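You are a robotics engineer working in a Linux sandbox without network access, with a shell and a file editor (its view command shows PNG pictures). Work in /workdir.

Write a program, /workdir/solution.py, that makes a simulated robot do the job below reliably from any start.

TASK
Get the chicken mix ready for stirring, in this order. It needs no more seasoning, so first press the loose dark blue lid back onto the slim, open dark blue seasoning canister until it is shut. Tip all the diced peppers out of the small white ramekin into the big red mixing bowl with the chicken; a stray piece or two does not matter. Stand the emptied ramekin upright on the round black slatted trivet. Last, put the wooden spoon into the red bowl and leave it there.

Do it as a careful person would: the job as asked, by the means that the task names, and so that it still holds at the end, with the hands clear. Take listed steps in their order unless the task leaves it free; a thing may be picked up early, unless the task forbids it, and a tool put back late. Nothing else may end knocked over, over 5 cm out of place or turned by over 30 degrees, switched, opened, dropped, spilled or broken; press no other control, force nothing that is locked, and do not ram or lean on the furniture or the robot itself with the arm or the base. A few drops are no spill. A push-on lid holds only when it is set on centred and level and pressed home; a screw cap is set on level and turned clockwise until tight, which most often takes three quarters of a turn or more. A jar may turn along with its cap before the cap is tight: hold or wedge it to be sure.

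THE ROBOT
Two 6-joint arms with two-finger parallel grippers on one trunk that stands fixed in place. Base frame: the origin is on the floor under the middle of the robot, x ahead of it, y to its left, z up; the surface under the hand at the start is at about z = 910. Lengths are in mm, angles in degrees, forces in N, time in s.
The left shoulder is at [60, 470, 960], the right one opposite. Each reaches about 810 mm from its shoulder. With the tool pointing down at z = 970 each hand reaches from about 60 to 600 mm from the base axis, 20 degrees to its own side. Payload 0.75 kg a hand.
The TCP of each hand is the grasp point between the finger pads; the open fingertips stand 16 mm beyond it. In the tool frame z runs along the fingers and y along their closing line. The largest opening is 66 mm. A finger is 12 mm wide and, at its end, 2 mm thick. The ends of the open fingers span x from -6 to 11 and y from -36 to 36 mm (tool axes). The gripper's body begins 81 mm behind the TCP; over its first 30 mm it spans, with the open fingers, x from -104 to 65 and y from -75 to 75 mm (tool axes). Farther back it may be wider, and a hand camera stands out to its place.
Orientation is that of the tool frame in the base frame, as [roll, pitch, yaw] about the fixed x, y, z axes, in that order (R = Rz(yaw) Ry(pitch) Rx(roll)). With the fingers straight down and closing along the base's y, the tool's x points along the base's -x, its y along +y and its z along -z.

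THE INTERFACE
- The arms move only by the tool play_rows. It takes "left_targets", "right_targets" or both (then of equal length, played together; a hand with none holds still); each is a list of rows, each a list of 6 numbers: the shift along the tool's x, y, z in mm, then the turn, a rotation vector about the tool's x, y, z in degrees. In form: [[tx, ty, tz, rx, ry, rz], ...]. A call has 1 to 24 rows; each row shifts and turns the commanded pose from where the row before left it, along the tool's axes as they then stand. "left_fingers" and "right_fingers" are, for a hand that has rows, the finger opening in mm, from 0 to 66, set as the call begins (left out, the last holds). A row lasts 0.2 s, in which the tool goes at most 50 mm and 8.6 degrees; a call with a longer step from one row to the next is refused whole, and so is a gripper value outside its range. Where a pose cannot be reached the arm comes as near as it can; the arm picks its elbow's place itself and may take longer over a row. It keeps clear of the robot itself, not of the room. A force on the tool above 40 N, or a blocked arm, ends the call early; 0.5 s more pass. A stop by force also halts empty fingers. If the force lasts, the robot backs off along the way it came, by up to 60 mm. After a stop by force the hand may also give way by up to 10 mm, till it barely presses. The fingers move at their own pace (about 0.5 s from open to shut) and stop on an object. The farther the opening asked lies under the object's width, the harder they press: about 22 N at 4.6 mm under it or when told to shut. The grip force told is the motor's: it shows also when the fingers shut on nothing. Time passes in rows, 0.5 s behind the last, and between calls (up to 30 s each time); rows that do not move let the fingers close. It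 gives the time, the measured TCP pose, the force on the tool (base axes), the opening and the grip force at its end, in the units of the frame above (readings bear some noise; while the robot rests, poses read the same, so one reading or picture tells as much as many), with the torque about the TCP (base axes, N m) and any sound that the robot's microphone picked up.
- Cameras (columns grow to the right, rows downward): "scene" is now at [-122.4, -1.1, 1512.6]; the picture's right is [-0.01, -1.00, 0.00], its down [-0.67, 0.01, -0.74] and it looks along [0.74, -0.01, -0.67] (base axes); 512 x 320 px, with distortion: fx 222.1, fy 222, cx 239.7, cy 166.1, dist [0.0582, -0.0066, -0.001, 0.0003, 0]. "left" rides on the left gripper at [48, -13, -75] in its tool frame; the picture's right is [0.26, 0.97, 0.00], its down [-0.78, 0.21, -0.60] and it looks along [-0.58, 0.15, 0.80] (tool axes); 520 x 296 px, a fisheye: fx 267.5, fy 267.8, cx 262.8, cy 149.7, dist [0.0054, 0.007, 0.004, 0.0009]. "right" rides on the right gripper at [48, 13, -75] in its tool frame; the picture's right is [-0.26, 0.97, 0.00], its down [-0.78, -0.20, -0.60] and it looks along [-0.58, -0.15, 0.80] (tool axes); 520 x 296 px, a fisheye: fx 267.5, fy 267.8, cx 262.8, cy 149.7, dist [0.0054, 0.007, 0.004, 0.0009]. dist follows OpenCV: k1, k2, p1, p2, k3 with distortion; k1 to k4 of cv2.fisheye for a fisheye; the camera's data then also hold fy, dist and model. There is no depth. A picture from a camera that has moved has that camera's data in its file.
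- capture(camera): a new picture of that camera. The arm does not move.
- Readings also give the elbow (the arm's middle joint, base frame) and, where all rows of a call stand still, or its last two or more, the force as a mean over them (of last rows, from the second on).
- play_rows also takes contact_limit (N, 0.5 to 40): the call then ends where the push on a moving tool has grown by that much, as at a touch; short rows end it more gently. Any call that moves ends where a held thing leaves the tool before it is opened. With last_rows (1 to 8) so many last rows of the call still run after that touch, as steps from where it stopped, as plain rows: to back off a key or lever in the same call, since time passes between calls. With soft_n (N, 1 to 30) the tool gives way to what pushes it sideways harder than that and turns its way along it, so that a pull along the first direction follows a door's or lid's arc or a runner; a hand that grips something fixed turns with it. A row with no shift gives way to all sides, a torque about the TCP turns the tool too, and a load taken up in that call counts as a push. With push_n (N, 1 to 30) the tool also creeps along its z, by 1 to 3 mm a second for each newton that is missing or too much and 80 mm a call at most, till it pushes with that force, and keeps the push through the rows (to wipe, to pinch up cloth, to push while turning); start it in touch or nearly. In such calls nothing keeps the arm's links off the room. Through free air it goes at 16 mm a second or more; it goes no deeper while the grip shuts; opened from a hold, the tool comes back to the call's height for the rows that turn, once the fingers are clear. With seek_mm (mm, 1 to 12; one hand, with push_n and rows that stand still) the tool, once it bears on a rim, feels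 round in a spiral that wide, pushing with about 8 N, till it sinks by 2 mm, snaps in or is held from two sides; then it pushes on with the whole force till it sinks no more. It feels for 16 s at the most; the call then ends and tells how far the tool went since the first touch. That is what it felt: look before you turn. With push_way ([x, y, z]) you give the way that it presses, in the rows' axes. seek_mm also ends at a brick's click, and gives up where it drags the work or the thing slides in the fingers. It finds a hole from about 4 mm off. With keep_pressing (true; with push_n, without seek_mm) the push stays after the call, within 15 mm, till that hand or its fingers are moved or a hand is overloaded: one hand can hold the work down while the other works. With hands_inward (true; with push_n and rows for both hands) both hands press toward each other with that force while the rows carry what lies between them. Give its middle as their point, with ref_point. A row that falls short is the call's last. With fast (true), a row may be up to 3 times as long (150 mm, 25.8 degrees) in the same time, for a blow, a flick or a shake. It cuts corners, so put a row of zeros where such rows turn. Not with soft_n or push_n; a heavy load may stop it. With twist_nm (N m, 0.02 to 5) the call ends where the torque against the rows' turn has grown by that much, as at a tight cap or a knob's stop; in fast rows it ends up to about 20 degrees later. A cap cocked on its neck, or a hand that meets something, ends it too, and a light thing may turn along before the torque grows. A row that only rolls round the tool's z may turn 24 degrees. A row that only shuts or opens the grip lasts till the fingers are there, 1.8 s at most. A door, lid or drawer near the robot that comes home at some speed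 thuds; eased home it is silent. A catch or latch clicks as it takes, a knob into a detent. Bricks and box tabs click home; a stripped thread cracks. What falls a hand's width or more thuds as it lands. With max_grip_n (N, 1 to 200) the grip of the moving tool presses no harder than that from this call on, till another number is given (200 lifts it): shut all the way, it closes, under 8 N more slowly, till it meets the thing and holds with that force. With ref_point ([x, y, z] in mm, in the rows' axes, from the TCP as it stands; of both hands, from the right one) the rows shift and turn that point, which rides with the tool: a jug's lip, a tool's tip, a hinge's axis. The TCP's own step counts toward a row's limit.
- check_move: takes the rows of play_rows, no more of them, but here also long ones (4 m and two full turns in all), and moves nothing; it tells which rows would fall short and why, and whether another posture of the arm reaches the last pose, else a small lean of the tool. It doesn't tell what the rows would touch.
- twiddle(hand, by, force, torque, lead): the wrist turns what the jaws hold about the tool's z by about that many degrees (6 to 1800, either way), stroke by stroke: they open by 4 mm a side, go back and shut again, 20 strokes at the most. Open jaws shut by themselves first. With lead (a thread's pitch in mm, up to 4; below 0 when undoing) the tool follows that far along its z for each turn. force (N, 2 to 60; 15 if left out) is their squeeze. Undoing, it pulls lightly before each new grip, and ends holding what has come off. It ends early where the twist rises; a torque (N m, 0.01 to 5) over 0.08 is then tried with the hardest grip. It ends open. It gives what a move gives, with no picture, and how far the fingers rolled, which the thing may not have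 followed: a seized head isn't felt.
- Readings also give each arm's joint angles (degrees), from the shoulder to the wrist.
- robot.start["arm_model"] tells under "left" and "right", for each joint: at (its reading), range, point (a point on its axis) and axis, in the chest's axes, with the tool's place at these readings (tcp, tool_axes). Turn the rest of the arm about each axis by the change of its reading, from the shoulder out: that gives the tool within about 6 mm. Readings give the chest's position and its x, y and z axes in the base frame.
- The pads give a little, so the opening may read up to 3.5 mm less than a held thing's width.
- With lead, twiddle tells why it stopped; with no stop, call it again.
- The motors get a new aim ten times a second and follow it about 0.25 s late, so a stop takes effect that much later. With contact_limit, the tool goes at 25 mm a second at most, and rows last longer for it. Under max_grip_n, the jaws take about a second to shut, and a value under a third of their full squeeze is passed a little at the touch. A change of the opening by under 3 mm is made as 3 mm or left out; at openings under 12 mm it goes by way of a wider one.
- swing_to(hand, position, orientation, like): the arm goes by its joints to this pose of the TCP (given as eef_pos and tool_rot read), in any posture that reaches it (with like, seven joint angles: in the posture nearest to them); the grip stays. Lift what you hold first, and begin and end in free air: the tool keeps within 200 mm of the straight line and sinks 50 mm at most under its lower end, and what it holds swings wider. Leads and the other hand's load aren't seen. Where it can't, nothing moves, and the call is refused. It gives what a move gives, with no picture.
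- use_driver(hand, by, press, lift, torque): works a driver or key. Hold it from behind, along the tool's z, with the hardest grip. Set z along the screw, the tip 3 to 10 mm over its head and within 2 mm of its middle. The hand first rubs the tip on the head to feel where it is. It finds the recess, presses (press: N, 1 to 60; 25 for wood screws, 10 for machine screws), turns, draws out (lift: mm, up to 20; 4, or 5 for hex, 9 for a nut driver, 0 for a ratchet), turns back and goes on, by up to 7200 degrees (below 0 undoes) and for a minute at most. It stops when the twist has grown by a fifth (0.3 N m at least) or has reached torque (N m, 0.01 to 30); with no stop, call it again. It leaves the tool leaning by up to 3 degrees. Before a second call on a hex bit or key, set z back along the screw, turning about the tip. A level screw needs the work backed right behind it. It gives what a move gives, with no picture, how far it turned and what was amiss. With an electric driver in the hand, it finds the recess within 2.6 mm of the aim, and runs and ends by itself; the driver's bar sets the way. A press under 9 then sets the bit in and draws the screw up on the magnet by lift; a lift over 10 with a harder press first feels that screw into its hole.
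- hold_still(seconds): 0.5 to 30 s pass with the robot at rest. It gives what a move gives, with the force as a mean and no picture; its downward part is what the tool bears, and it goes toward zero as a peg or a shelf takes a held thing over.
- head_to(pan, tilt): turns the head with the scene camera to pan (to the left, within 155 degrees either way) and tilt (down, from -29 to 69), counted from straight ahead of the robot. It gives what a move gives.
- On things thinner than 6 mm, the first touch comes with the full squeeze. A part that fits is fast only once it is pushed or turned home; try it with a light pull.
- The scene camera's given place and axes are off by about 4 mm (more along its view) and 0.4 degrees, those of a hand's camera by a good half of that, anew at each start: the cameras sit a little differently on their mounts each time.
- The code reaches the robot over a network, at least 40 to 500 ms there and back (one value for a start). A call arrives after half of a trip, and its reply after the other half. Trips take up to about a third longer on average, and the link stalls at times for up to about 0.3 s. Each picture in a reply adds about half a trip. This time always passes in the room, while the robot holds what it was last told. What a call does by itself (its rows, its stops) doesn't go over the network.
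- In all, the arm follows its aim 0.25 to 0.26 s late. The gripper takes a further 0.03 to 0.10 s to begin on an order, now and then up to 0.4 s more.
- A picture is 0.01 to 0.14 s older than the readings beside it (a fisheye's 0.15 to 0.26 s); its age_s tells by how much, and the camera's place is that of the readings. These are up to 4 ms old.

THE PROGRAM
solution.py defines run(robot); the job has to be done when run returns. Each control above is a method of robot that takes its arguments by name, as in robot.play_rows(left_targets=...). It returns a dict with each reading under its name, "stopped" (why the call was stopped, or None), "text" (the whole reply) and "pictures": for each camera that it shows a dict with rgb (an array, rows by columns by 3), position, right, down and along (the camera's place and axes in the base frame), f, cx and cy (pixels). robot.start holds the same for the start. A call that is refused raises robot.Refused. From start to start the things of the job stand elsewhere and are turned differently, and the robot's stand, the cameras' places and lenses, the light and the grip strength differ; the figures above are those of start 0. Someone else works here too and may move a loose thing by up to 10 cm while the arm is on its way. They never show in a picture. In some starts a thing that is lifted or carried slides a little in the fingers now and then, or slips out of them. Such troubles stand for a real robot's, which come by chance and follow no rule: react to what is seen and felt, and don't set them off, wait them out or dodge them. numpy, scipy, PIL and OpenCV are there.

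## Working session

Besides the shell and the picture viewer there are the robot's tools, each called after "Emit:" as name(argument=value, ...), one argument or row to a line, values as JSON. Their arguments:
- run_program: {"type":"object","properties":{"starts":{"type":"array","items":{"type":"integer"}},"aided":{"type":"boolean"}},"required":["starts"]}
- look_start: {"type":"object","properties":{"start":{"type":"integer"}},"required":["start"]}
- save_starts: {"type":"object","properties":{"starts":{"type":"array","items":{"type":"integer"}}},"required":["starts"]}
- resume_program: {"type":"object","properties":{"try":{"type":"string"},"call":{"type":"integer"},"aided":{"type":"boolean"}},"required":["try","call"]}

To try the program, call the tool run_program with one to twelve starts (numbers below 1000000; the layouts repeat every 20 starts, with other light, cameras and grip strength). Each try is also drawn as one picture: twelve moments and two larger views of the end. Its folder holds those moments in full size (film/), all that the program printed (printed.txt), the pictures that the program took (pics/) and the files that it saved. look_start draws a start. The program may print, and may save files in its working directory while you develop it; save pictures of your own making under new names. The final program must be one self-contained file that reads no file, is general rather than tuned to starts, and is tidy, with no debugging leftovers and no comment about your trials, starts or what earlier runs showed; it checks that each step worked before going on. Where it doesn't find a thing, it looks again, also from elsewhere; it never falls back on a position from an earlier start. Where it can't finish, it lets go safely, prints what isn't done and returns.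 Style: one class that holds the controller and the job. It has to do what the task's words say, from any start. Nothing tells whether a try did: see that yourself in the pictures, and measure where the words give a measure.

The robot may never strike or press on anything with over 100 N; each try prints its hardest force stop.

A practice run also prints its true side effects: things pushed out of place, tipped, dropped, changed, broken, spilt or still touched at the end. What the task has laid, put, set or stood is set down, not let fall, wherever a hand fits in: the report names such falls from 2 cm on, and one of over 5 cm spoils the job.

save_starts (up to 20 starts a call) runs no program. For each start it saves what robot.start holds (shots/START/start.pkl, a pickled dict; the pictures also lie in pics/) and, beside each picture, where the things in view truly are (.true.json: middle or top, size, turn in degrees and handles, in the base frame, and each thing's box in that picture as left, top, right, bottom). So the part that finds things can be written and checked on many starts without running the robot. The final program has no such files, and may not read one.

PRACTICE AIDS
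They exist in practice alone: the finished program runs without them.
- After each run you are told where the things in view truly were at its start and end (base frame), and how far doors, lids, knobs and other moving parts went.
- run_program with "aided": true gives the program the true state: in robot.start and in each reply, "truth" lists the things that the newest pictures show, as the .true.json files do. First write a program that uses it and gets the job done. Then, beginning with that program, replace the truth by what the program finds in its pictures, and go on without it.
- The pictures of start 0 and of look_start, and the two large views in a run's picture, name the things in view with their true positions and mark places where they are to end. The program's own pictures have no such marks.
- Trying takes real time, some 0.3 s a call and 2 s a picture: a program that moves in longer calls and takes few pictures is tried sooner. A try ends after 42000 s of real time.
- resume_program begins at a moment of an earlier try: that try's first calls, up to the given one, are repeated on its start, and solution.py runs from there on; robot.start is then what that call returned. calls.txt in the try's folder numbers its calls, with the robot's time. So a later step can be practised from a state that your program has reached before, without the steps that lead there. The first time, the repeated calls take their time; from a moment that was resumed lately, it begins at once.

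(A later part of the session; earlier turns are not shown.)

```bash
cd /workdir; ls -d runs/056* | tr '\n' ' '; echo; tail -5 runs/056_start27/log.txt | cut -c1-200; cat runs/056_start27/printed.txt | tail -5; tail -3 runs/056_start27/calls.txt; echo == 26; cut -c1-215 runs/056_start26/log.txt | grep -v "move miss" | head -70
```

```text
runs/056_start10 runs/056_start11 runs/056_start12 runs/056_start13 runs/056_start14 runs/056_start17 runs/056_start18 runs/056_start19 runs/056_start20 runs/056_start22 runs/056_start26 runs/056_start27 
 load v42 spoon [-86.3   0.4  12.7] tilt [0.8 3.6] at [ 540.5 -452.1 1064.5] w 10.0 g 32.9 match 0.75/10 | true spoon [537.0, -345.0, 1065.0] tilt 2 yaw -88.0 
 moved bowl False [0.2 0.  0. ] score 0.75
 choose  [ 12.  30.  42.   0. 108. 100.]
 moved bowl False [-0.7  0.2  0. ] score 0.68
 load v45 spoon [-85.9   0.2  12.9] tilt [  2.3 -18.8] at [ 382.6  -82.6 1040.6] w 9.6 g 33.0 match 0.79/10 | true spoon [383.0, 13.0, 1084.0] tilt 24 yaw -92.0 
157 203.7 s capture
158 205.6 s play_rows
159 206.4 s play_rows
== 26
STEP shut the canister c0
survey c1 canister [ 409.4 -281. ] [ 9.4 -1. ] bowl [399.2 -47.6] [-0.8  2.4]
survey c2 lid [ 341.  -378.7] [1.  1.3]
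 inside 122.6 true 120.0 [ 343.6 -379.7  910. ] score 0.88 match 1.00
 choose (1, array([-84.6, 149.7,   0. ]), np.float64(-84.53742006467768), 0) [ 18. -10. 115.   0.  75. 103.]
 travel      c4 t=5 pos [ 343.6 -376.5  990.2] lead [ 0.   0.5 -2.4] F [ 1.1 -0.8  5.3] w 44.0 g 0.0 q [ 18 -10 114   0  75 103]
 sight v2 lid [ 342.4 -382.7  909.6] err [ 2.4 -2.7 -0.9] off [ 0.6 -0.7 -0.7 -0.1  0.1  0. ] score 1.00 match 0.99/1
   STOP 8 play_rows stopped in row 17 (right hand): the force on the tool passed its limit at 40 N (the readin
PRINT could not shut the canister: stopped in row 17 (right hand): the force on the tool passed its limit at 40 N (the readings are from after the stop); the commanded pose is now the measured one
 travel      c11 t=17 pos [ 300.1 -470.6 1158.1] lead [-1.8 -2.4  2.8] F [ 2.   2.6 -7.6] w 66.0 g 0.0 q [  0 -19  91   0 109   0]
survey c13 canister [ 410.4 -279.6] [10.4  0.4] bowl [399.  -47.3] [-1.   2.7]
survey c14 lid [ 265.3 -248.3] [1.3 1.7]
 inside 46.0 true 44.0 [ 267.  -249.1  910. ] score 0.90 match 1.00
 choose (1, array([-29. ,  19.1,   0. ]), np.float64(-33.38047882035317), 24) [ 69.  -7. 116. -24.  78. 108.]
 travel      c16 t=22 pos [ 238.7 -230.9  989.1] lead [ 0.7 -2.8 -6.8] F [1.  0.6 6.5] w 44.0 g 0.1 q [ 69  -7 116 -24  78 108]
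 sight v6 lid [ 269.2 -252.   910.5] err [ 5.2 -2.   0. ] off [ 0.7 -0.6 -0.7  0.7 -0.1 -0.5] score 0.98 match 1.00/1
 travel      c24 t=33 pos [ 301.6 -470.4 1158.2] lead [-4.3 -5.7  3.2] F [ 1.   1.1 -8.1] w 66.0 g 0.1 q [  0 -19  91   0 109   0]
survey c25 canister [ 409.2 -280.6] [ 9.2 -0.6] bowl [399.3 -47.4] [-0.7  2.6]
survey c26 lid [ 241.4 -234.6] [2.4 2.4]
 inside 21.5 true 19.0 [ 242.5 -235.5  910. ] score 0.82 match 1.00
 choose  [ 109.   13.  130.  -57.   96. -122.]
 travel      c28 t=38 pos [ 150.7 -218.6  954.4] lead [ 5.3 -4.  -4. ] F [0.1 3.5 4.7] w 66.0 g 0.0 q [ 109   13  129  -57   97 -122]
 sight v9 lid [ 245.1 -232.4  910.5] err [6.1 4.6 0. ] off [ 0.7 -0.7 -0.7  0.9 -0.6 -1.9] score 0.63 match 1.00/1
 upside down False
 sight v10 lid [ 244.5 -230.3  916.1] err [5.5 6.7 5.6] off [ 0.5 -0.5 -0.8  1.1 -0.9 -2.1] score 0.53 match 1.00/1
 sight v11 lid [ 244.5 -230.4  916. ] err [5.5 6.6 5.5] off [ 0.5 -0.5 -0.8  1.1 -0.9 -2.1] score 0.00 match 0.97/1
 grip 0      c37 t=45 pos [ 204.9 -216.4  924.5] lead [ 3.  -1.5  6.4] F [ 1.7 -4.   0.2] w 7.9 g 33.0 q [  99   17  132  -65   88 -118]
 load v12 lid [-5.2  2.6 42.8] tilt [-0.9 -0.8] at [ 289.8 -230.3  972.7] w 6.0 g 33.1 match 0.74/10 | true lid [285.0, -237.0, 963.0] tilt 1 yaw -81.0 canister [400.0, -280.0, 965.0] tilt 0 yaw -90.0
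 choose  [  91.   18.  133.  -79.   98. -118.]
 load v13 lid [-5.2  2.6 42.7] tilt [ 0.2 -0.3] at [ 377.4 -275.9 1083.8] w 6.0 g 33.2 match 0.95/1 | true lid [372.0, -281.0, 1071.0] tilt 1 yaw -79.0 canister [400.0, -280.0, 965.0] tilt 0 yaw -90.0
 sight v13 canister [ 409.2 -279.   917.5] err [9.2 1.  7.5] off [ 0.5 -0.6 -0.3  1.3 -1.3 -2. ] score 0.73 match 0.80/8
 load v14 lid [-5.3  2.5 42.8] tilt [0.2 0.4] at [ 399.1 -277.1 1056.9] w 6.0 g 33.2 match 1.00/1 | true lid [393.0, -281.0, 1047.0] tilt 1 yaw -79.0 canister [400.0, -280.0, 965.0] tilt 0 yaw -90.0
 sight v14 canister [ 409.2 -279.   917.5] err [9.2 1.  7.5] off [ 0.5 -0.6 -0.3  1.3 -1.3 -2. ] score 0.00 match 0.50/2
PRINT could not shut the canister: the canister can't be made out
 grip 46     c50 t=62 pos [ 205.2 -216.   928.9] lead [ 4.4 -1.7 -0.4] F [-0.1  0.3 -1. ] w 45.6 g 0.1 q [  99   16  132  -66   89 -119]
LETGO lid [240.0, -234.0, 918.0] tilt 7 yaw -82.0 -> lid [239.0, -234.0, 914.0] tilt 0 yaw -81.0
 travel      c55 t=70 pos [ 300.1 -470.9 1159. ] lead [-4.8 -6.3  4.4] F [ 0.4  1.6 -4.3] w 65.7 g 0.0 q [  0 -19  91   0 109   0]
survey c57 canister [ 409.1 -280.4] [ 9.1 -0.4] bowl [399.2 -47.4] [-0.8  2.6]
survey c58 lid [ 241.  -231.4] [2.  2.6]
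 inside 21.4 true 19.0 [ 242.4 -232.7  910. ] score 0.79 match 1.00
 choose  [ 108.   13.  129.  -57.   96. -122.]
 travel      c60 t=76 pos [ 152.3 -217.2  952.6] lead [ 2.8 -0.7  2.9] F [-0.4  2.4  4.3] w 65.7 g 0.1 q [ 108   13  129  -57   96 -122]
 sight v20 lid [ 245.4 -231.2  908.2] err [ 6.4  2.8 -2.3] off [ 0.7 -0.8 -0.2  1.3 -1.2 -2.1] score 0.71 match 1.00/1
 upside down False
 sight v21 lid [ 246.6 -229.1  911.7] err [7.6 4.9 1.2] off [ 0.7 -0.7 -0.2  1.3 -1.2 -2. ] score 0.51 match 1.00/1
 sight v22 lid [ 243.4 -228.6  914.4] err [4.4 5.4 3.9] off [ 0.7 -0.7 -0.2  1.3 -1.2 -2. ] score 0.00 match 1.00/1
 grip 0      c68 t=82 pos [ 204.5 -215.9  923.9] lead [ 5.4 -1.5  7. ] F [-3.   5.3  0.5] w 7.7 g 33.1 q [  99   17  132  -65   88 -119]
 load v23 lid [-4.3  3.  41.4] tilt [0.3 0.2] at [ 289.6 -229.4  971.5] w 4.6 g 33.4 match 0.31/10 | true lid [283.0, -233.0, 943.0] tilt 36 yaw -88.0 canister [400.0, -280.0, 965.0] tilt 0 yaw -90.0
PRINT could not shut the canister: the lid hangs askew in the fingers
 grip 46     c76 t=94 pos [ 204.  -214.3  928. ] lead [ 6.4 -5.2 -1. ] F [ 0.2  0.3 -1.5] w 45.6 g 0.1 q [  99   17  132  -66   89 -119]
LETGO lid [240.0, -234.0, 917.0] tilt 6 yaw -86.0 -> lid [240.0, -234.0, 914.0] tilt 0 yaw -86.0
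 travel      c81 t=102 pos [ 299.5 -470.8 1159.2] lead [-3.7 -7.3  4.2] F [ 0.1  1.3 -6.4] w 65.7 g 0.1 q [  0 -20  91   0 109   0]
survey c83 canister [ 409.2 -279.8] [9.2 0.2] bowl [399.2 -47.4] [-0.8  2.6]
survey c84 lid [ 241.9 -231.5] [1.9 2.5]
 inside 21.8 true 20.0 [ 242.8 -232.9  910. ] score 0.78 match 1.00
 choose  [ 108.   13.  129.  -57.   96. -122.]
 travel      c86 t=108 pos [ 151.7 -217.1  953.8] lead [ 4.6 -0.9  1.5] F [-1.5  2.7  6. ] w 65.7 g 0.2 q [ 108   13  129  -57   96 -122]
 sight v29 lid [ 245.4 -231.1  908.8] err [ 5.4  2.9 -1.7] off [ 0.8 -0.8 -0.2  1.3 -1.2 -2.1] score 0.72 match 0.99/1
 upside down False
 sight v30 lid [ 247.2 -229.4  912.1] err [7.2 4.6 1.6] off [ 0.8 -0.7 -0.2  1.4 -1.3 -2. ] score 0.51 match 1.00/1
 sight v31 lid [ 243.7 -229.7  914.5] err [3.7 4.3 4. ] off [ 0.8 -0.7 -0.2  1.4 -1.3 -2. ] score 0.00 match 0.98/1
 grip 0      c96 t=115 pos [ 203.8 -216.3  924.8] lead [ 6.6 -0.5  7.6] F [ 0.4  3.  -0.5] w 7.6 g 33.1 q [  99   17  133  -65   88 -118]
 load v32 lid [-4.5  2.6 42.9] tilt [-0.5 -0.1] at [ 288.9 -229.4  973.1] w 6.0 g 33.3 match 0.82/10 | true lid [285.0, -235.0, 964.0] tilt 0 yaw -87.0 canister [400.0, -280.0, 965.0] tilt 0 yaw -90.0
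 choose  [  91.   18.  133.  -79.   98. -118.]
 load v33 lid [-4.5  2.6 42.6] tilt [-0.1 -0.2] at [ 377.3 -275.6 1086.5] w 6.0 g 33.1 match 0.97/1 | true lid [374.0, -280.0, 1077.0] tilt 0 yaw -85.0 canister [400.0, -280.0, 965.0] tilt 0 yaw -90.0
 sight v33 canister [ 409.1 -278.6  915.4] err [9.1 1.4 5.4] off [ 1.  -0.9  0.4  1.4 -1.5 -1.7] score 0.76 match 0.86/8
 load v34 lid [-4.5  2.6 42.2] tilt [0.3 0.3] at [ 399.  -276.9 1055.6] w 6.0 g 33.3 match 0.94/1 | true lid [397.0, -282.0, 1048.0] tilt 1 yaw -85.0 canister [400.0, -280.0, 965.0] tilt 0 yaw -90.0
 sight v34 canister [ 409.1 -278.6  915.4] err [9.1 1.4 5.4] off [ 1.  -0.9  0.4  1.4 -1.5 -1.7] score 0.00 match 0.55/2
PRINT could not shut the canister: the canister can't be made out
 grip 46     c109 t=132 pos [ 203.2 -215.6  928.6] lead [ 7.4 -1.7  0.2] F [-0.8  1.3  0. ] w 45.6 g 0.1 q [  99   16  132  -66   89 -118]
```

```bash
cd /workdir; echo == 14; grep -v "move miss" runs/056_start14/log.txt | sed -n '22,52p' | cut -c1-215;  echo == 20; grep -E "LID|LETGO|press|PRINT|upside|load v|TEXT" runs/056_start20/log.txt | cut -c1-200
```

```text
== 14
 upside down False
 sight v10 lid [ 234.2 -229.6  913.5] err [-1.8  7.4  3. ] off [ 0.8 -0.1 -0.8 -1.9  0.6  2.3] score 0.55 match 0.97/1
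 sight v11 lid [ 233.8 -229.7  913.2] err [-2.2  7.3  2.7] off [ 0.8 -0.1 -0.8 -1.9  0.6  2.3] score 0.00 match 0.96/1
 grip 0      c39 t=48 pos [ 194.2 -216.9  922.2] lead [ 2.4 -7.7 -5.5] F [ 2.  -8.8  5.9] w 8.1 g 21.3 q [ 101   17  132  -64   89 -118]
 load v12 lid [-4.1  2.9 41.8] tilt [-0.5  0.6] at [ 278.7 -230.8  970.3] w 6.3 g 21.4 match 0.76/10 | true lid [282.0, -237.0, 963.0] tilt 0 yaw -87.0 canister [400.0, -330.0, 965.0] tilt 0 yaw -90.0
 choose  [  93.   19.  133.  -77.   99. -117.]
 load v13 lid [-4.   2.8 41.6] tilt [ 0.1 -0.5] at [ 371.9 -322.5 1087.1] w 6.3 g 20.9 match 0.93/1 | true lid [373.0, -328.0, 1075.0] tilt 2 yaw -85.0 canister [400.0, -330.0, 965.0] tilt 0 yaw -90.0
 sight v13 canister [ 401.3 -329.4  918.3] err [1.3 0.6 8.3] off [ 0.9 -0.3 -0.5 -1.6  0.3  2.6] score 0.72 match 0.92/2
 load v14 lid [-4.   2.8 41.5] tilt [0.3 0.5] at [ 390.2 -328.2 1059.3] w 6.3 g 20.8 match 0.98/1 | true lid [391.0, -333.0, 1050.0] tilt 1 yaw -85.0 canister [400.0, -330.0, 965.0] tilt 0 yaw -90.0
 sight v14 canister [ 400.8 -325.3  915.7] err [0.8 4.7 5.7] off [ 0.9 -0.3 -0.5 -1.6  0.3  2.6] score 0.00 match 0.73/2
 grip 46     c49 t=58 pos [ 348.6 -312.9 1028.3] lead [ 0.8 -8.3 -6. ] F [2.  0.4 5. ] w 46.3 g 0.1 q [  64   -5  148 -104   82 -125]
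LETGO lid [390.0, -330.0, 1024.0] tilt 1 yaw -85.0 -> lid [389.0, -329.0, 1022.0] tilt 10 yaw -85.0
 choose 248.04033631847574 [ 13. -11.  99.  18.  80. 123.]
 travel      c54 t=68 pos [ 381.9 -335.5 1092.9] lead [-1.7  0.2  8.4] F [12.2  3.   6.7] w 66.1 g 0.2 q [ 13 -11  99  18  80 123]
LID down v17 c55 err [1.3 1.9] match 0.41 score 1.00 lid-can -11,1,57 t10 high 355 can 400,-330
 choose  [  36.  -16.  107.  -11.   79. -132.]
 travel      c58 t=74 pos [ 332.  -316.8 1068.6] lead [-3.  -0.7  2.1] F [10.2  7.5  5.5] w 0.0 g 15.4 q [  36  -16  107  -11   79 -133]
 choose 246.99116140838777 [ 12. -10.  98.  18.  80. 124.]
 travel      c70 t=96 pos [ 386.8 -339.3 1093.7] lead [-0.5 -0.5  7.8] F [12.7  3.1  6.5] w 65.9 g 0.0 q [ 12 -11  98  18  80 123]
LID down v18 c71 err [  1.  -93.1] match 0.00 score 0.00 lid-can -1,96,-51 t180 high 271 can 407,-333
PRINT could not shut the canister: the lid is not on the canister
 travel      c74 t=101 pos [ 300.9 -469.9 1159.4] lead [-3.   0.5  5. ] F [ 2.1  1.1 -7.4] w 65.9 g 0.0 q [  0 -19  90   0 109   0]
survey c76 canister [ 412.9 -329.7] [5.9 3.3] bowl [396.1 -91.9] [-3.9  8.1]
survey c83 lid [ 413.5 -327.7] [  7.5 -90.7]
 inside 179.9 true 186.0 [ 412.9 -328.3  910. ] score 0.64 match 0.51
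 choose (0, array([-141.9,   78.1,    0. ]), np.float64(1.1519107632492087), 36) [ 37. -20. 132. -31.  42.  54.]
 travel      c85 t=110 pos [ 361.8 -327.8  988.2] lead [-0.6 -3.  -4.7] F [-0.2 -0.4  7.1] w 43.9 g 0.1 q [ 37 -20 132 -31  42  54]
 sight v25 lid [ 407.6 -233.5  909.4] err [ 1.6  3.5 -1.1] off [ 0.4 -0.2 -0.6 -1.5  0.3  2.6] score 0.63 match 0.97/3
 travel      c89 t=115 pos [ 300.5 -469.4 1158. ] lead [1.9 2.8 0.1] F [-8.4  2.1 -9.5] w 65.9 g 0.1 q [  0 -19  91   0 109   0]
survey c90 canister [536.6  63.8] [129.6 396.8] bowl [394.9 -93. ] [-5.1  7. ]
survey c91 lid [ 413.3 -327.8] [  7.3 -90.8]
== 20
 upside down False
 load v11 lid [-3.   1.8 42.3] tilt [ 0.6 -0.7] at [ 279.8 -231.1  966.8] w 5.9 g 22.8 match 0.58/10 | true lid [280.0, -231.0, 964.0] tilt 1 yaw -82.0 canister [400.0, -280.0, 965.0] tilt 0 yaw -90.0
 load v12 lid [-3.2 -0.  42.4] tilt [ 1.5 -2.9] at [ 378.1 -277.5 1082.2] w 5.9 g 23.1 match 0.90/10 | true lid [378.0, -277.0, 1079.0] tilt 1 yaw -80.0 canister [400.0, -280.0, 965.0] tilt 0 yaw -90.
 load v13 lid [-2.9  0.1 40.9] tilt [-0.3 -0.2] at [ 388.  -280.5 1051.8] w 5.9 g 23.7 match 0.92/1 | true lid [388.0, -279.0, 1050.0] tilt 3 yaw -80.0 canister [400.0, -280.0, 965.0] tilt 0 yaw -90.0
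LETGO lid [387.0, -277.0, 1027.0] tilt 3 yaw -80.0 -> lid [386.0, -277.0, 1021.0] tilt 10 yaw -80.0
LID down v16 c58 err [ 3.3 -6.9] match 0.62 score 1.00 lid-can -14,3,56 t10 high 348 can 400,-280
LID down v17 c74 err [ 0.4 -6.9] match 0.80 score 0.63 lid-can 5,4,57 t8 high 219 can 402,-282
LID high 215.0
LID down v21 c99 err [ 27.3 -28.6] match 0.03 score 0.47 lid-can -116,111,-51 t180 high 316 can 401,-282
LID high None
 press 9     c115 t=167 pos [ 306.5 -204.8 1031.6] lead [-3.7  6.7  1.6] F [-2.5 -1.2  2.3] w 0.0 g 18.1 q [ 47  -7 105   0  70   0]
 press 15    c116 t=169 pos [ 304.9 -206.8 1025.3] lead [-4.3  6.4  1.3] F [0.7 1.3 7.6] w 0.0 g 18.3 q [ 47  -7 105   0  70   0]
 press 20    c117 t=171 pos [ 303.5 -208.3 1020.4] lead [-4.7  5.9  0.9] F [1.2 0.5 5.3] w 0.0 g 18.2 q [ 47  -6 105   0  71   0]
 press 23    c118 t=172 pos [ 302.1 -210.1 1016.1] lead [-4.5  6.5  2. ] F [0.  0.6 4.3] w 0.0 g 18.0 q [ 47  -6 106   0  71   0]
 press 26    c119 t=174 pos [ 301.7 -210.9 1013. ] lead [-5.3  6.1  2. ] F [0.4 2.4 6.2] w 0.0 g 17.8 q [ 47  -6 106   0  71   0]
 press 29    c120 t=176 pos [ 300.7 -212.4 1010.8] lead [-5.4  6.2  1.1] F [-0.7  0.6  3.8] w 0.0 g 18.0 q [ 47  -5 106   0  72   0]
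 press 32    c121 t=178 pos [ 299.4 -213.8 1007.2] lead [-5.4  6.3  1.6] F [0.4 3.  7.3] w 0.0 g 18.4 q [ 47  -5 106   0  72   0]
LID down v24 c126 err [19.9 -9. ] match 0.05 score 0.45 lid-can -116,111,-51 t180 high 316 can 401,-282
LID down v25 c139 err [23.2 -4.2] match 0.10 score 0.49 lid-can -116,111,-51 t180 high 316 can 401,-282
LID high None
 press 9     c153 t=225 pos [ 304.2 -180.  1032.4] lead [-5.5  6.1  0.6] F [0.6 1.1 5.6] w 0.0 g 18.1 q [ 50  -4 101   0  70   0]
 press 15    c154 t=227 pos [ 301.9 -182.8 1025.9] lead [-5.3  6.4  0.3] F [-0.3  1.7  4.9] w 0.0 g 17.9 q [ 50  -4 102   0  71   0]
 press 20    c155 t=228 pos [ 300.1 -185.  1019.8] lead [-5.3  6.5  0.8] F [0.5 1.5 7.2] w 0.0 g 17.6 q [ 50  -3 102   0  71   0]
 press 23    c156 t=230 pos [ 299.1 -185.8 1015.9] lead [-5.4  6.1  1.4] F [0.9 2.7 5.9] w 0.0 g 18.1 q [ 50  -3 102   0  71   0]
 press 26    c157 t=232 pos [ 298.2 -187.9 1013.6] lead [-5.6  6.8  0.4] F [0.9 2.2 7.1] w 0.0 g 18.0 q [ 50  -3 103   0  72   0]
 press 29    c158 t=234 pos [ 296.3 -189.8 1009.7] lead [-4.8  7.3  1. ] F [0.2 0.6 4.5] w 0.0 g 18.3 q [ 50  -3 103   0  72   0]
 press 32    c159 t=235 pos [ 296.3 -190.3 1007.2] lead [-5.9  6.5  0.4] F [1.8 3.1 6. ] w 0.0 g 18.3 q [ 50  -2 103   0  72   0]
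LID down v28 c164 err [18.8 -0.1] match 0.08 score 0.48 lid-can -116,111,-51 t180 high 316 can 401,-282
LID down v29 c177 err [21.6 -1.3] match 0.07 score 0.51 lid-can -116,111,-51 t180 high 316 can 401,-282
LID high None
 press 9     c193 t=290 pos [ 302.6 -177.4 1031.9] lead [-5.6  6.2  1.1] F [1.2 0.5 6.3] w 0.0 g 18.0 q [ 50  -4 101   0  70   0]
 press 15    c194 t=291 pos [ 301.2 -180.  1026.1] lead [-6.2  6.3  0.1] F [1.6 0.9 5.4] w 0.0 g 18.1 q [ 50  -4 102   0  71   0]
 press 20    c195 t=323 pos [ 298.2 -183.  1018.1] lead [-4.9  7.3  2.5] F [-1.8 -2.5  0.6] w 0.0 g 18.4 q [ 50  -3 102   0  71   0]
 press 23    c196 t=325 pos [ 296.8 -185.1 1015.1] lead [-4.6  8.1  2.1] F [-2.5 -3.3  1.1] w 0.0 g 17.8 q [ 50  -3 102   0  72   0]
 press 26    c197 t=327 pos [ 296.6 -185.1 1012.8] lead [-5.5  6.8  1.1] F [2.5 2.2 7.2] w 0.0 g 17.7 q [ 50  -3 103   0  71   0]
 press 29    c198 t=329 pos [ 295.4 -186.6 1009. ] lead [-5.4  7.   1.7] F [-1.9 -1.8  2.5] w 0.0 g 18.2 q [ 50  -2 103   0  72   0]
 press 32    c199 t=331 pos [ 294.8 -187.6 1005.9] lead [-5.9  6.6  1.6] F [-1.4 -0.7  1.8] w 0.0 g 18.3 q [ 50  -2 103   0  72   0]
LID down v32 c204 err [19.  -3.7] match 0.04 score 0.49 lid-can -116,111,-51 t180 high 316 can 401,-282
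LID down v33 c218 err [21.8 -2. ] match 0.08 score 0.51 lid-can -116,111,-51 t180 high 316 can 401,-282
LID high None
 press 9     c234 t=388 pos [ 303.1 -178.5 1031.5] lead [-5.9  6.7  1.5] F [2.1 0.2 5.1] w 0.0 g 17.9 q [ 50  -4 101   0  70   0]
 press 15    c235 t=390 pos [ 300.3 -181.6 1025. ] lead [-5.1  7.3  1.2] F [1.6 0.7 7.7] w 0.0 g 18.3 q [ 50  -4 102   0  71   0]
 press 20    c236 t=392 pos [ 299.2 -182.9 1020. ] lead [-5.8  6.5  0.5] F [2.  1.5 5.6] w 0.0 g 18.6 q [ 50  -3 102   0  71   0]
 press 23    c237 t=394 pos [ 298.2 -184.8 1016.2] lead [-5.8  7.1  1.1] F [0.5 0.4 4. ] w 0.0 g 17.9 q [ 50  -3 102   0  71   0]
 press 26    c238 t=396 pos [ 297.1 -186.1 1012.1] lead [-5.8  7.1  1.8] F [-2.2 -2.4  0.7] w 0.0 g 18.3 q [ 50  -2 102   0  72   0]
 press 29    c239 t=398 pos [ 296.2 -187.3 1009.5] lead [-6.   7.   1.3] F [-0.3  1.   3.8] w 0.0 g 17.9 q [ 50  -2 103   0  72   0]
 press 32    c240 t=400 pos [ 295.4 -188.1 1007.9] lead [-6.4  6.5 -0.4] F [1.4 2.5 6.6] w 0.0 g 18.3 q [ 50  -2 103   0  72   0]
LID down v36 c245 err [20.6 -2. ] match 0.05 score 0.51 lid-can -116,111,-51 t180 high 316 can 401,-282
LID down v37 c258 err [22.4  0.1] match 0.11 score 0.51 lid-can -116,111,-51 t180 high 316 can 401,-282
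LID high None
 press 9     c274 t=455 pos [ 303.1 -175.6 1031.5] lead [-5.3  5.8  1.5] F [0.  0.  3.5] w 0.0 g 17.3 q [ 50  -4 101   0  70   0]
 press 15    c275 t=456 pos [ 302.  -178.2 1025.5] lead [-6.2  5.9  0.6] F [1.9 0.8 5.2] w 0.0 g 16.4 q [ 50  -3 101   0  71   0]
 press 20    c276 t=458 pos [ 300.1 -180.3 1019.6] lead [-6.1  5.9  0.8] F [0.8 0.7 5. ] w 0.0 g 17.3 q [ 50  -3 102   0  71   0]
 press 23    c277 t=460 pos [ 298.8 -181.9 1016.3] lead [-5.8  6.3  0.9] F [0.9 0.4 4.7] w 0.0 g 17.3 q [ 50  -2 102   0  72   0]
 press 26    c278 t=462 pos [ 296.9 -184.1 1011.8] lead [-5.   7.2  2. ] F [-3.9 -4.   0.4] w 0.0 g 17.4 q [ 50  -2 102   0  72   0]
 press 29    c279 t=464 pos [ 296.1 -185.2 1008.9] lead [-5.3  6.9  1.6] F [-0.3  1.7  5.1] w 0.0 g 16.8 q [ 50  -2 103   0  72   0]
 press 32    c280 t=466 pos [ 294.8 -186.9 1005.9] lead [-5.1  7.3  1.4] F [-1.6 -2.6  2. ] w 0.0 g 17.1 q [ 50  -2 103   0  72   0]
LID down v40 c285 err [18.4 -2.5] match 0.03 score 0.50 lid-can -116,111,-51 t180 high 316 can 401,-282
PRINT could not shut the canister: the lid has not snapped home
 upside down True
 load v53 lid [-4.3  3.2 41. ] tilt [13.7 -4.6] at [ 275.7 -201.   965.9] w 5.9 g 22.8 match 0.96/7 | true lid [274.0, -200.0, 972.0] tilt 163 yaw 129.0 canister [401.0, -282.0, 965.0] tilt 0 yaw -88.
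 load v54 lid [-4.3  3.2 41. ] tilt [0.7 0.3] at [ 379.4 -277.6 1083.2] w 5.6 g 23.0 match 0.41/10 | true lid [380.0, -276.0, 1076.0] tilt 5 yaw -153.0 canister [401.0, -282.0, 965.0] tilt 0 yaw -88.0
PRINT could not shut the canister: the lid hangs askew in the fingers
   TEXT 349 ['heard: thud']
   TEXT 350 ['heard: thud']
LETGO lid [263.0, -273.0, 1025.0] tilt 122 yaw 150.0 -> lid [263.0, -273.0, 1025.0] tilt 122 yaw 150.0
PRINT could not shut the canister: can't see the lid
PRINT could not shut the canister: can't see the lid
PRINT not done: shut the canister; tip the peppers into the bowl; stand the ramekin on the trivet; put the spoon into the bowl
```

```bash
cd /workdir; echo == 17; sed -n '/STEP tip/,/STEP stand/p' runs/056_start17/log.txt | cut -c1-215 | head -34;  echo == 22; sed -n '/STEP put the spoon/,$p' runs/056_start22/log.txt | grep -vE "move miss|travel|survey" | cut -c1-215 | head -32
```

```text
== 17
STEP tip the peppers into the bowl c106
 travel      c109 t=149 pos [ 300.3 -471.  1157.5] lead [-4.1 -6.3  4.7] F [11.3  0.6  7.8] w 65.8 g 0.0 q [  0 -19  91   0 109   0]
survey c110 ramekin [413.1 136. ] [ 3.1 -4. ] bowl [ 445.  -104.5] [-5.  -4.5] trivet [390.9 304.9] [ 0.9 -5.1]
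 travel      c112 t=156 pos [ 345.2  169.  1033. ] lead [ 0.6  0.1 -2.1] F [1.6 0.4 7.2] w 18.2 g 0.0 q [  38  -12  120 -148  -34  -45]
 sight v24 ramekin [409.4 139.8 910.3] err [-0.6 -0.2  0.3] off [ 0.   0.2 -0.3 -0.5  1.1 -0.4] score 0.99 match 1.00/2
 sight v25 ramekin [410.3 137.8 910.5] err [ 0.3 -2.2  0.5] off [ 0.   0.4 -0.4 -0.5  1.1 -0.5] score 0.98 match 1.00/1
 grip 0      c120 t=163 pos [369.3 122.1 963.9] lead [-7.4  0.7 -3.4] F [ 4.4  0.6 10.4] w 6.8 g 32.6 q [  42    2  119 -136  -21  -57]
   move miss [-2.1  0.9 -9.9]
 load v26 ramekin [  2.4 -43.5  -0.8] tilt [3.9 2.7] at [404.  141.6 972.4] w 6.5 g 33.0 match 1.00/1 | true ramekin [402.0, 141.0, 942.0] tilt 5 yaw -88.0 
   move miss [ 0.8  0.4 -9.1]
survey c124 bowl [ 444.9 -104.5] [-5.1 -4.5]
 choose  [  42.   -5.  100. -159.  -47.  -29.]
   move miss [ -1.3   0.3 -12.6]
 moved bowl False [0.6 0.  0. ] score 0.67
 load v29 ramekin [  2.4 -43.5  -0.7] tilt [4.5 2.3] at [ 421.3  -70.9 1100. ] w 6.5 g 33.5 match 1.00/1 | true ramekin [421.0, -72.0, 1070.0] tilt 5 yaw -96.0 
   STOP 128 play_rows stopped in row 15 (left hand): the force on the tool passed its limit at 40 N (the reading
PRINT could not tip the peppers into the bowl: stopped in row 15 (left hand): the force on the tool passed its limit at 40 N (the readings are from after the stop); the commanded pose is now the measured one
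   STOP 130 play_rows stopped in row 3 (left hand): the force on the tool passed its limit at 40 N (the readings
PRINT while clearing the left hand: stopped in row 3 (left hand): the force on the tool passed its limit at 40 N (the readings are from after the stop); the commanded pose is now the measured one
   move miss [ 1.9 -5.   5.5]
   move miss [ 2.2 -5.8  6.6]
 grip 18     c136 t=187 pos [371.6 116.6 971.2] lead [-6.7  6.2 -6.5] F [-2.1  2.8 -0.5] w 18.5 g 0.1 q [  42    2  118 -134  -21  -58]
   move miss [ 1.8 -3.6 10.9]
LETGO ramekin [410.0, 133.0, 943.0] tilt 6 yaw -88.0 -> ramekin [410.0, 132.0, 939.0] tilt 0 yaw -88.0
   move miss [-1.6  0.3 11.5]
 travel      c141 t=196 pos [ 300.5  469.3 1157.9] lead [-2.1 -1.2  8.8] F [ 0.6 -0.7 -9.1] w 66.0 g 0.0 q [  0 -19  91   0 109   0]
survey c142 ramekin [411.1 122.5] [ 1.1 -9.5] bowl [ 444.6 -104.1] [-5.4 -4.1] trivet [390.8 304.8] [ 0.8 -5.2]
 travel      c144 t=202 pos [ 342.8  158.1 1032. ] lead [-4.8 -0.6 -2.6] F [1.  0.4 5.9] w 17.7 g 0.1 q [  40  -11  119 -147  -34  -47]
 sight v33 ramekin [409.  130.3 909.6] err [-1.  -1.7 -0.4] off [ 0.2  0.6 -0.6 -0.6  1.1 -0.6] score 1.00 match 1.00/1
 sight v34 ramekin [409.4 128.1 911.7] err [-0.6 -3.9  1.7] off [ 0.3  0.8 -0.9 -0.7  1.1 -0.6] score 0.85 match 1.00/1
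 grip 0      c151 t=208 pos [367.1 112.9 963.8] lead [-6.5  3.9 -1.2] F [ 2.6 -0.3  9.7] w 6.0 g 33.1 q [  43    3  117 -137  -22  -57]
   move miss [-1.5  1.1 -8.6]
 load v35 ramekin [  3.6 -43.8  -0.8] tilt [2.2 2.4] at [404.2 131.7 975.5] w 5.7 g 32.7 match 1.00/1 | true ramekin [404.0, 134.0, 946.0] tilt 4 yaw -85.0 
   move miss [ 0.1  0.7 -7.6]
== 22
STEP put the spoon into the bowl c197
SPOON in False 0.00 spoon [537.0, -245.0, 922.0] tilt 0 yaw -89.0
 sight v50 spoon [ 539.9 -357.2  908. ] err [ 1.  -3.7 -2. ] off [-0.7 -0.1  0.3  0.7 -0.2  0.5] score 0.95 match 0.87/8
 sight v51 spoon [ 540.7 -355.   908.2] err [ 1.8 -1.5 -1.8] off [-0.7 -0.1  0.3  0.7 -0.2  0.5] score 0.94 match 0.74/8
 lower 6 calls, end [ 1.2  1.  -0.2] 9/-0.3/6 5/-0.6/7 1/-0.2/6 -2/1.4/14 -5/4.2/15 -0/0.2/1
 grip 0      c215 t=378 pos [ 538.7 -270.9  929.5] lead [ 0.5  4.8 12.8] F [1.  0.  0.4] w 9.9 g 33.0 q [ 17  32  70  15  74 101]
 load v52 spoon [-84.1  -1.3 -11.2] tilt [-2.6  4.9] at [ 539.3 -355.8  941.3] w 9.9 g 33.2 match 0.39/10 | true spoon [535.0, -245.0, 945.0] tilt 2 yaw -88.0 
 load v53 spoon [-84.1  -1.3 -11.2] tilt [-2.6  4.8] at [ 537.  -356.1 1067.1] w 9.9 g 33.5 match 0.40/10 | true spoon [533.0, -245.0, 1071.0] tilt 3 yaw -88.0 
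 moved bowl False [ 0.1 -0.1  0. ] score 0.85
 choose  [ 17.  33.  38.  15. 104. 109.]
 moved bowl False [0.  0.5 0. ] score 0.75
 load v56 spoon [-84.1  -1.3 -11.2] tilt [ -4.7 -18.5] at [ 370.4    2.8 1042. ] w 9.9 g 33.0 match 0.43/10 | true spoon [393.0, 99.0, 1088.0] tilt 24 yaw -106.0 
   STOP 225 play_rows stopped in row 2 (right hand): the force on the tool passed its limit at 40 N (the reading
 lower 2 calls, end [0.4 0.1 9.6] 18/-1.4/-3
PRINT could not put the spoon into the bowl: stopped in row 2 (right hand): the force on the tool passed its limit at 40 N (the readings are from after the stop); the commanded pose is now the measured one
   STOP 226 play_rows stopped in row 3 (right hand): the force on the tool passed its limit at 40 N (the reading
PRINT while clearing the right hand: stopped in row 3 (right hand): the force on the tool passed its limit at 40 N (the readings are from after the stop); the commanded pose is now the measured one
 grip 28     c232 t=411 pos [ 540.4 -268.4  932.9] lead [-2.9  2.1 -1.6] F [3.4 0.8 1.5] w 27.7 g 0.0 q [ 17  31  71  16  73 101]
LETGO spoon [539.0, -241.0, 926.0] tilt 2 yaw -88.0 -> spoon [538.0, -241.0, 922.0] tilt 0 yaw -88.0
SPOON in False 0.00 spoon [538.0, -241.0, 922.0] tilt 0 yaw -88.0
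 sight v61 spoon [ 542.9 -355.6  906.6] err [ 1.1 -6.2 -3.4] off [-0.7 -0.1  0.3  0.7 -0.2  0.5] score 0.94 match 0.92/1
 sight v62 spoon [ 543.8 -351.7  908. ] err [ 2.  -2.3 -2. ] off [-0.7 -0.1  0.3  0.7 -0.2  0.5] score 0.94 match 0.77/8
 lower 6 calls, end [1.1 0.3 0.4] 9/0.2/7 5/-1.4/6 1/-0.2/10 -2/2.7/11 -5/5.5/17 0/0.2/-0
 grip 0      c252 t=441 pos [ 540.6 -268.7  929.8] lead [ 0.5  5.  13. ] F [-2.5 -0.2  0.2] w 9.9 g 32.6 q [ 17  32  69  15  75 101]
 load v63 spoon [-83.3  -1.1 -10.6] tilt [-3.   4.9] at [ 541.8 -352.2  941.2] w 9.9 g 32.9 match 0.37/10 | true spoon [537.0, -241.0, 945.0] tilt 3 yaw -88.0 
 load v64 spoon [-83.3  -1.1 -10.6] tilt [-2.9  4.9] at [ 537.3 -353.4 1066.3] w 9.9 g 32.8 match 0.40/10 | true spoon [531.0, -242.0, 1070.0] tilt 3 yaw -87.0 
 moved bowl False [0.1 0.  0. ] score 0.84
 choose  [ 17.  34.  38.  15. 104. 109.]
 moved bowl False [0.  0.7 0. ] score 0.76
 load v67 spoon [-83.3  -1.1 -10.6] tilt [ -5.  -18.5] at [ 371.3    3.1 1042.5] w 9.9 g 32.6 match 0.45/10 | true spoon [394.0, 99.0, 1089.0] tilt 24 yaw -106.0 
   STOP 262 play_rows stopped in row 1 (right hand): the force on the tool passed its limit at 40 N (the reading
 lower 2 calls, end [ 0.7 -0.8  9.2] 18/-3.3/-9
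```

```bash
cd /workdir/dev; ls; wc -l p*.py dbg.py; cat mk.sh; cat p0_head.py | cut -c1-220
```

```text
cal.pkl
core.py
dbg.py
e1.py
e10.py
e2.py
e3.py
e4.py
e5.py
e6.py
e7.py
e8.py
e9.py
ed.py
f.sh
g.sh
geo.py
kin.py
last.sh
m.png
mk.sh
mont.py
off.py
old
p0_head.py
p1_arm.py
p2_see.py
p3_job.py
p9_run.py
plot.py
t16.py
t8.py
t_brass.py
t_cal.py
t_cal2.py
t_can.py
t_edge.py
t_edge2.py
t_held.py
t_inb.py
t_k.py
t_lag.py
t_lid.py
t_lid2.py
t_plan.py
t_rel.py
t_s5.py
t_spoon.py
t_spot.py
t_wall.py
  109 p0_head.py
  253 p1_arm.py
  214 p2_see.py
  609 p3_job.py
    2 p9_run.py
   11 plot.py
  121 dbg.py
 1319 total
#!/bin/sh
# mk.sh [dbg [experiment]] : builds ../solution.py
cd /workdir/dev
if [ -z "$1" ]; then cat p0_head.py p1_arm.py p2_see.py p3_job.py p9_run.py > ../solution.py
else cat p0_head.py p1_arm.py p2_see.py p3_job.py dbg.py $2 > ../solution.py; fi
python3 -m py_compile ../solution.py && rm -rf ../__pycache__
"""Gets the chicken mix ready for stirring: lid on the canister, peppers into the bowl,
ramekin onto the trivet, spoon into the bowl. Lengths are in mm, angles in degrees."""
from itertools import product
from types import SimpleNamespace

import cv2
import numpy as np
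from scipy.ndimage import gaussian_filter1d, map_coordinates
from scipy.spatial.transform import Rotation

X, Y, Z = np.eye(3)
WORKTOP = 910.0
STAND = 835.0  # the top of the robot's own stand, in front of the worktop
CLEAR_HEIGHT = 1120.0

# The arm: its reach from shoulder to wrist, and how far each joint stays behind its command,
# by friction and, for each 100 mm of leverage, by the arm's weight and the friction that this adds.
TOOL_LENGTH = 200.0
REACH = 580.0
FRICTION = np.array([0.18, 0.32, 0.40, 0.17, 0.20, 0.15])
SAG = np.array([0.0, 0.25, 0.13, 0.4, 0.3, 0.0])
LOADED_FRICTION = np.array([0.0, 0.16, 0.0, 0.0, 0.0, 0.0])
OFFSET_SPREAD = np.array([2.0, 1.5, 1.5, 3.5, 2.0, 2.0])  # how far the joints may be from their readings
STIFFNESS = np.array([0.75, 4.6, 4.0, 0.18, 0.65, 0.18])  # N m for each degree

# The hand, in tool axes: the middle of the fingertips, their corners on the camera's side and the other, and its body.
TIP = np.array([2.6, 0.0, 18.2])
HEEL = np.array([7.3, 0.0, 18.2])
TOE = np.array([-2.1, 0.0, 18.2])
BODY = np.array([(x, y, z) for z in (-81, -111) for x, y in
                 [*product((-28, 28), (-75, -38, 38, 75)), *product((-104, -60, 0, 65), (-28, 28))]]
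                + [*product((-35, 35), (-35, 35), (-150, -200)), *product((-20, 30), (-55, 55), (-45,))], float)
FINGERS = np.array([*product((5,), (-38, 38), (15, -15))], float)

# Radius and height of the round things.
SIZE = {"lid": (34.7, 7.0), "canister": (32.6, 110.0), "lidded canister": (34.7, 113.5),
        "ramekin": (49.0, 58.0), "bowl": (137.5, 112.0), "trivet": (90.0, 18.0)}


def turn(axis, degrees=1.0):
    return Rotation.from_rotvec(np.asarray(axis, float) * degrees, degrees=True).as_matrix()


def turn_between(a, b):
    """The rotation vector, in base axes, that takes orientation a to b."""
    return Rotation.from_matrix(b @ a.T).as_rotvec(degrees=True)


def between(poses, step, swing):
    """The poses after the first, with more put in so that none is farther than a step and a swing from the last."""
    for (pos, rot), (to_pos, to_rot) in zip(poses, poses[1:]):
        spin = turn_between(rot, to_rot)
        count = int(max(1, np.ceil(np.linalg.norm(to_pos - pos) / step), np.ceil(np.linalg.norm(spin) / swing)))
        for part in np.arange(1, count + 1) / count:
            yield pos + part * (to_pos - pos), turn(spin, part) @ rot


def unit(v):
    return v / (np.linalg.norm(v, axis=-1, keepdims=True) + 1e-12)


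def heading_of(v):
    return np.degrees(np.arctan2(v[1], v[0]))


def flat(heading):
    return turn(Z, heading)[:, 0]


def leaning(heading, lean=0.0, roll=0.0):
    """Fingers raised from straight down towards the heading; unrolled, the camera is behind and under them."""
    return turn(Z, heading) @ turn(Y, -lean) @ np.diag([-1.0, 1.0, -1.0]) @ turn(Z, roll)


def circle(radius, height, degrees):
    a = np.radians(degrees)
    return np.stack([radius * np.cos(a), radius * np.sin(a), height + 0 * a], 1)


def rings(height, *radii):
    return np.vstack([circle(r, height, np.arange(11.0 * k, 360, 22.5)) for k, r in enumerate(radii)])


def ramp(value, low, high):
    return np.clip((value - low) / (high - low), 0.0, 1.0)


# How each thing looks: colours that are expected, or not, at points about its foot, and the least score
# that counts as found. Round things have x towards the camera; the spoon's handle runs from its head along -x.
HANDLE = np.outer(np.linspace(-55, -250, 16), X)
RAISED = HANDLE[:12] @ turn(Y, 18.0).T + 62 * Z
LABEL = np.array([*product((28,), (-16, 0, 16), range(10, 100, 12))], float)
FLANKS = np.array([*product((0,), (-48, -40, 40, 48), range(15, 90, 12))], float)
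LOOKS = {
    "lid": (0.6, [("blue", rings(7, 15, 31)), ("not blue", rings(3, 39, 46)), ("not dark", rings(0, 48, 56))]),
    "canister": (0.3, [("wood", rings(110, 15, 29)), ("not wood", rings(110, 37, 43)), ("not blue", rings(110, 44)),
                       ("some blue", LABEL), ("not pale", LABEL), ("not red", LABEL), ("not blue", FLANKS)]),
    "lidded canister": (0.3, [("blue", rings(113, 15, 30)), ("not blue", circle(41, 113, np.arange(70, 291, 10))),
                              ("some blue", LABEL), ("not pale", LABEL), ("not red", LABEL), ("not blue", FLANKS)]),
    "ramekin": (0.2, [("pepper", rings(50, 18, 35)), ("some green", rings(48, 10, 20, 30)), ("not pepper", rings(58, 47, 54))]),
    "bowl": (0.35, [("red", rings(112, 128, 134)), ("not red", rings(112, 142, 152))]),
    "trivet": (0.65, [("dark", rings(18, 30, 60, 85)), ("not dark", rings(14, 98, 108))]),
    "spoon": (0.2, [("wood", rings(15, 8, 19)), ("not wood", rings(15, 48, 58)), ("wood", rings(15, 20) * (1.8, 1, 1)),
                    ("wood", HANDLE + 10 * Z), ("not wood", np.vstack([HANDLE + (0, side, 10) for side in (-14, 14)]))]),
    "spoon in the bowl": (0.3, [("wood", rings(62, 8)), ("wood", rings(62, 17)), *(("wood", part) for part in np.split(RAISED, 3)),
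                                ("not wood", np.vstack([RAISED + side * Y for side in (-16, 16)]))]),
}
```

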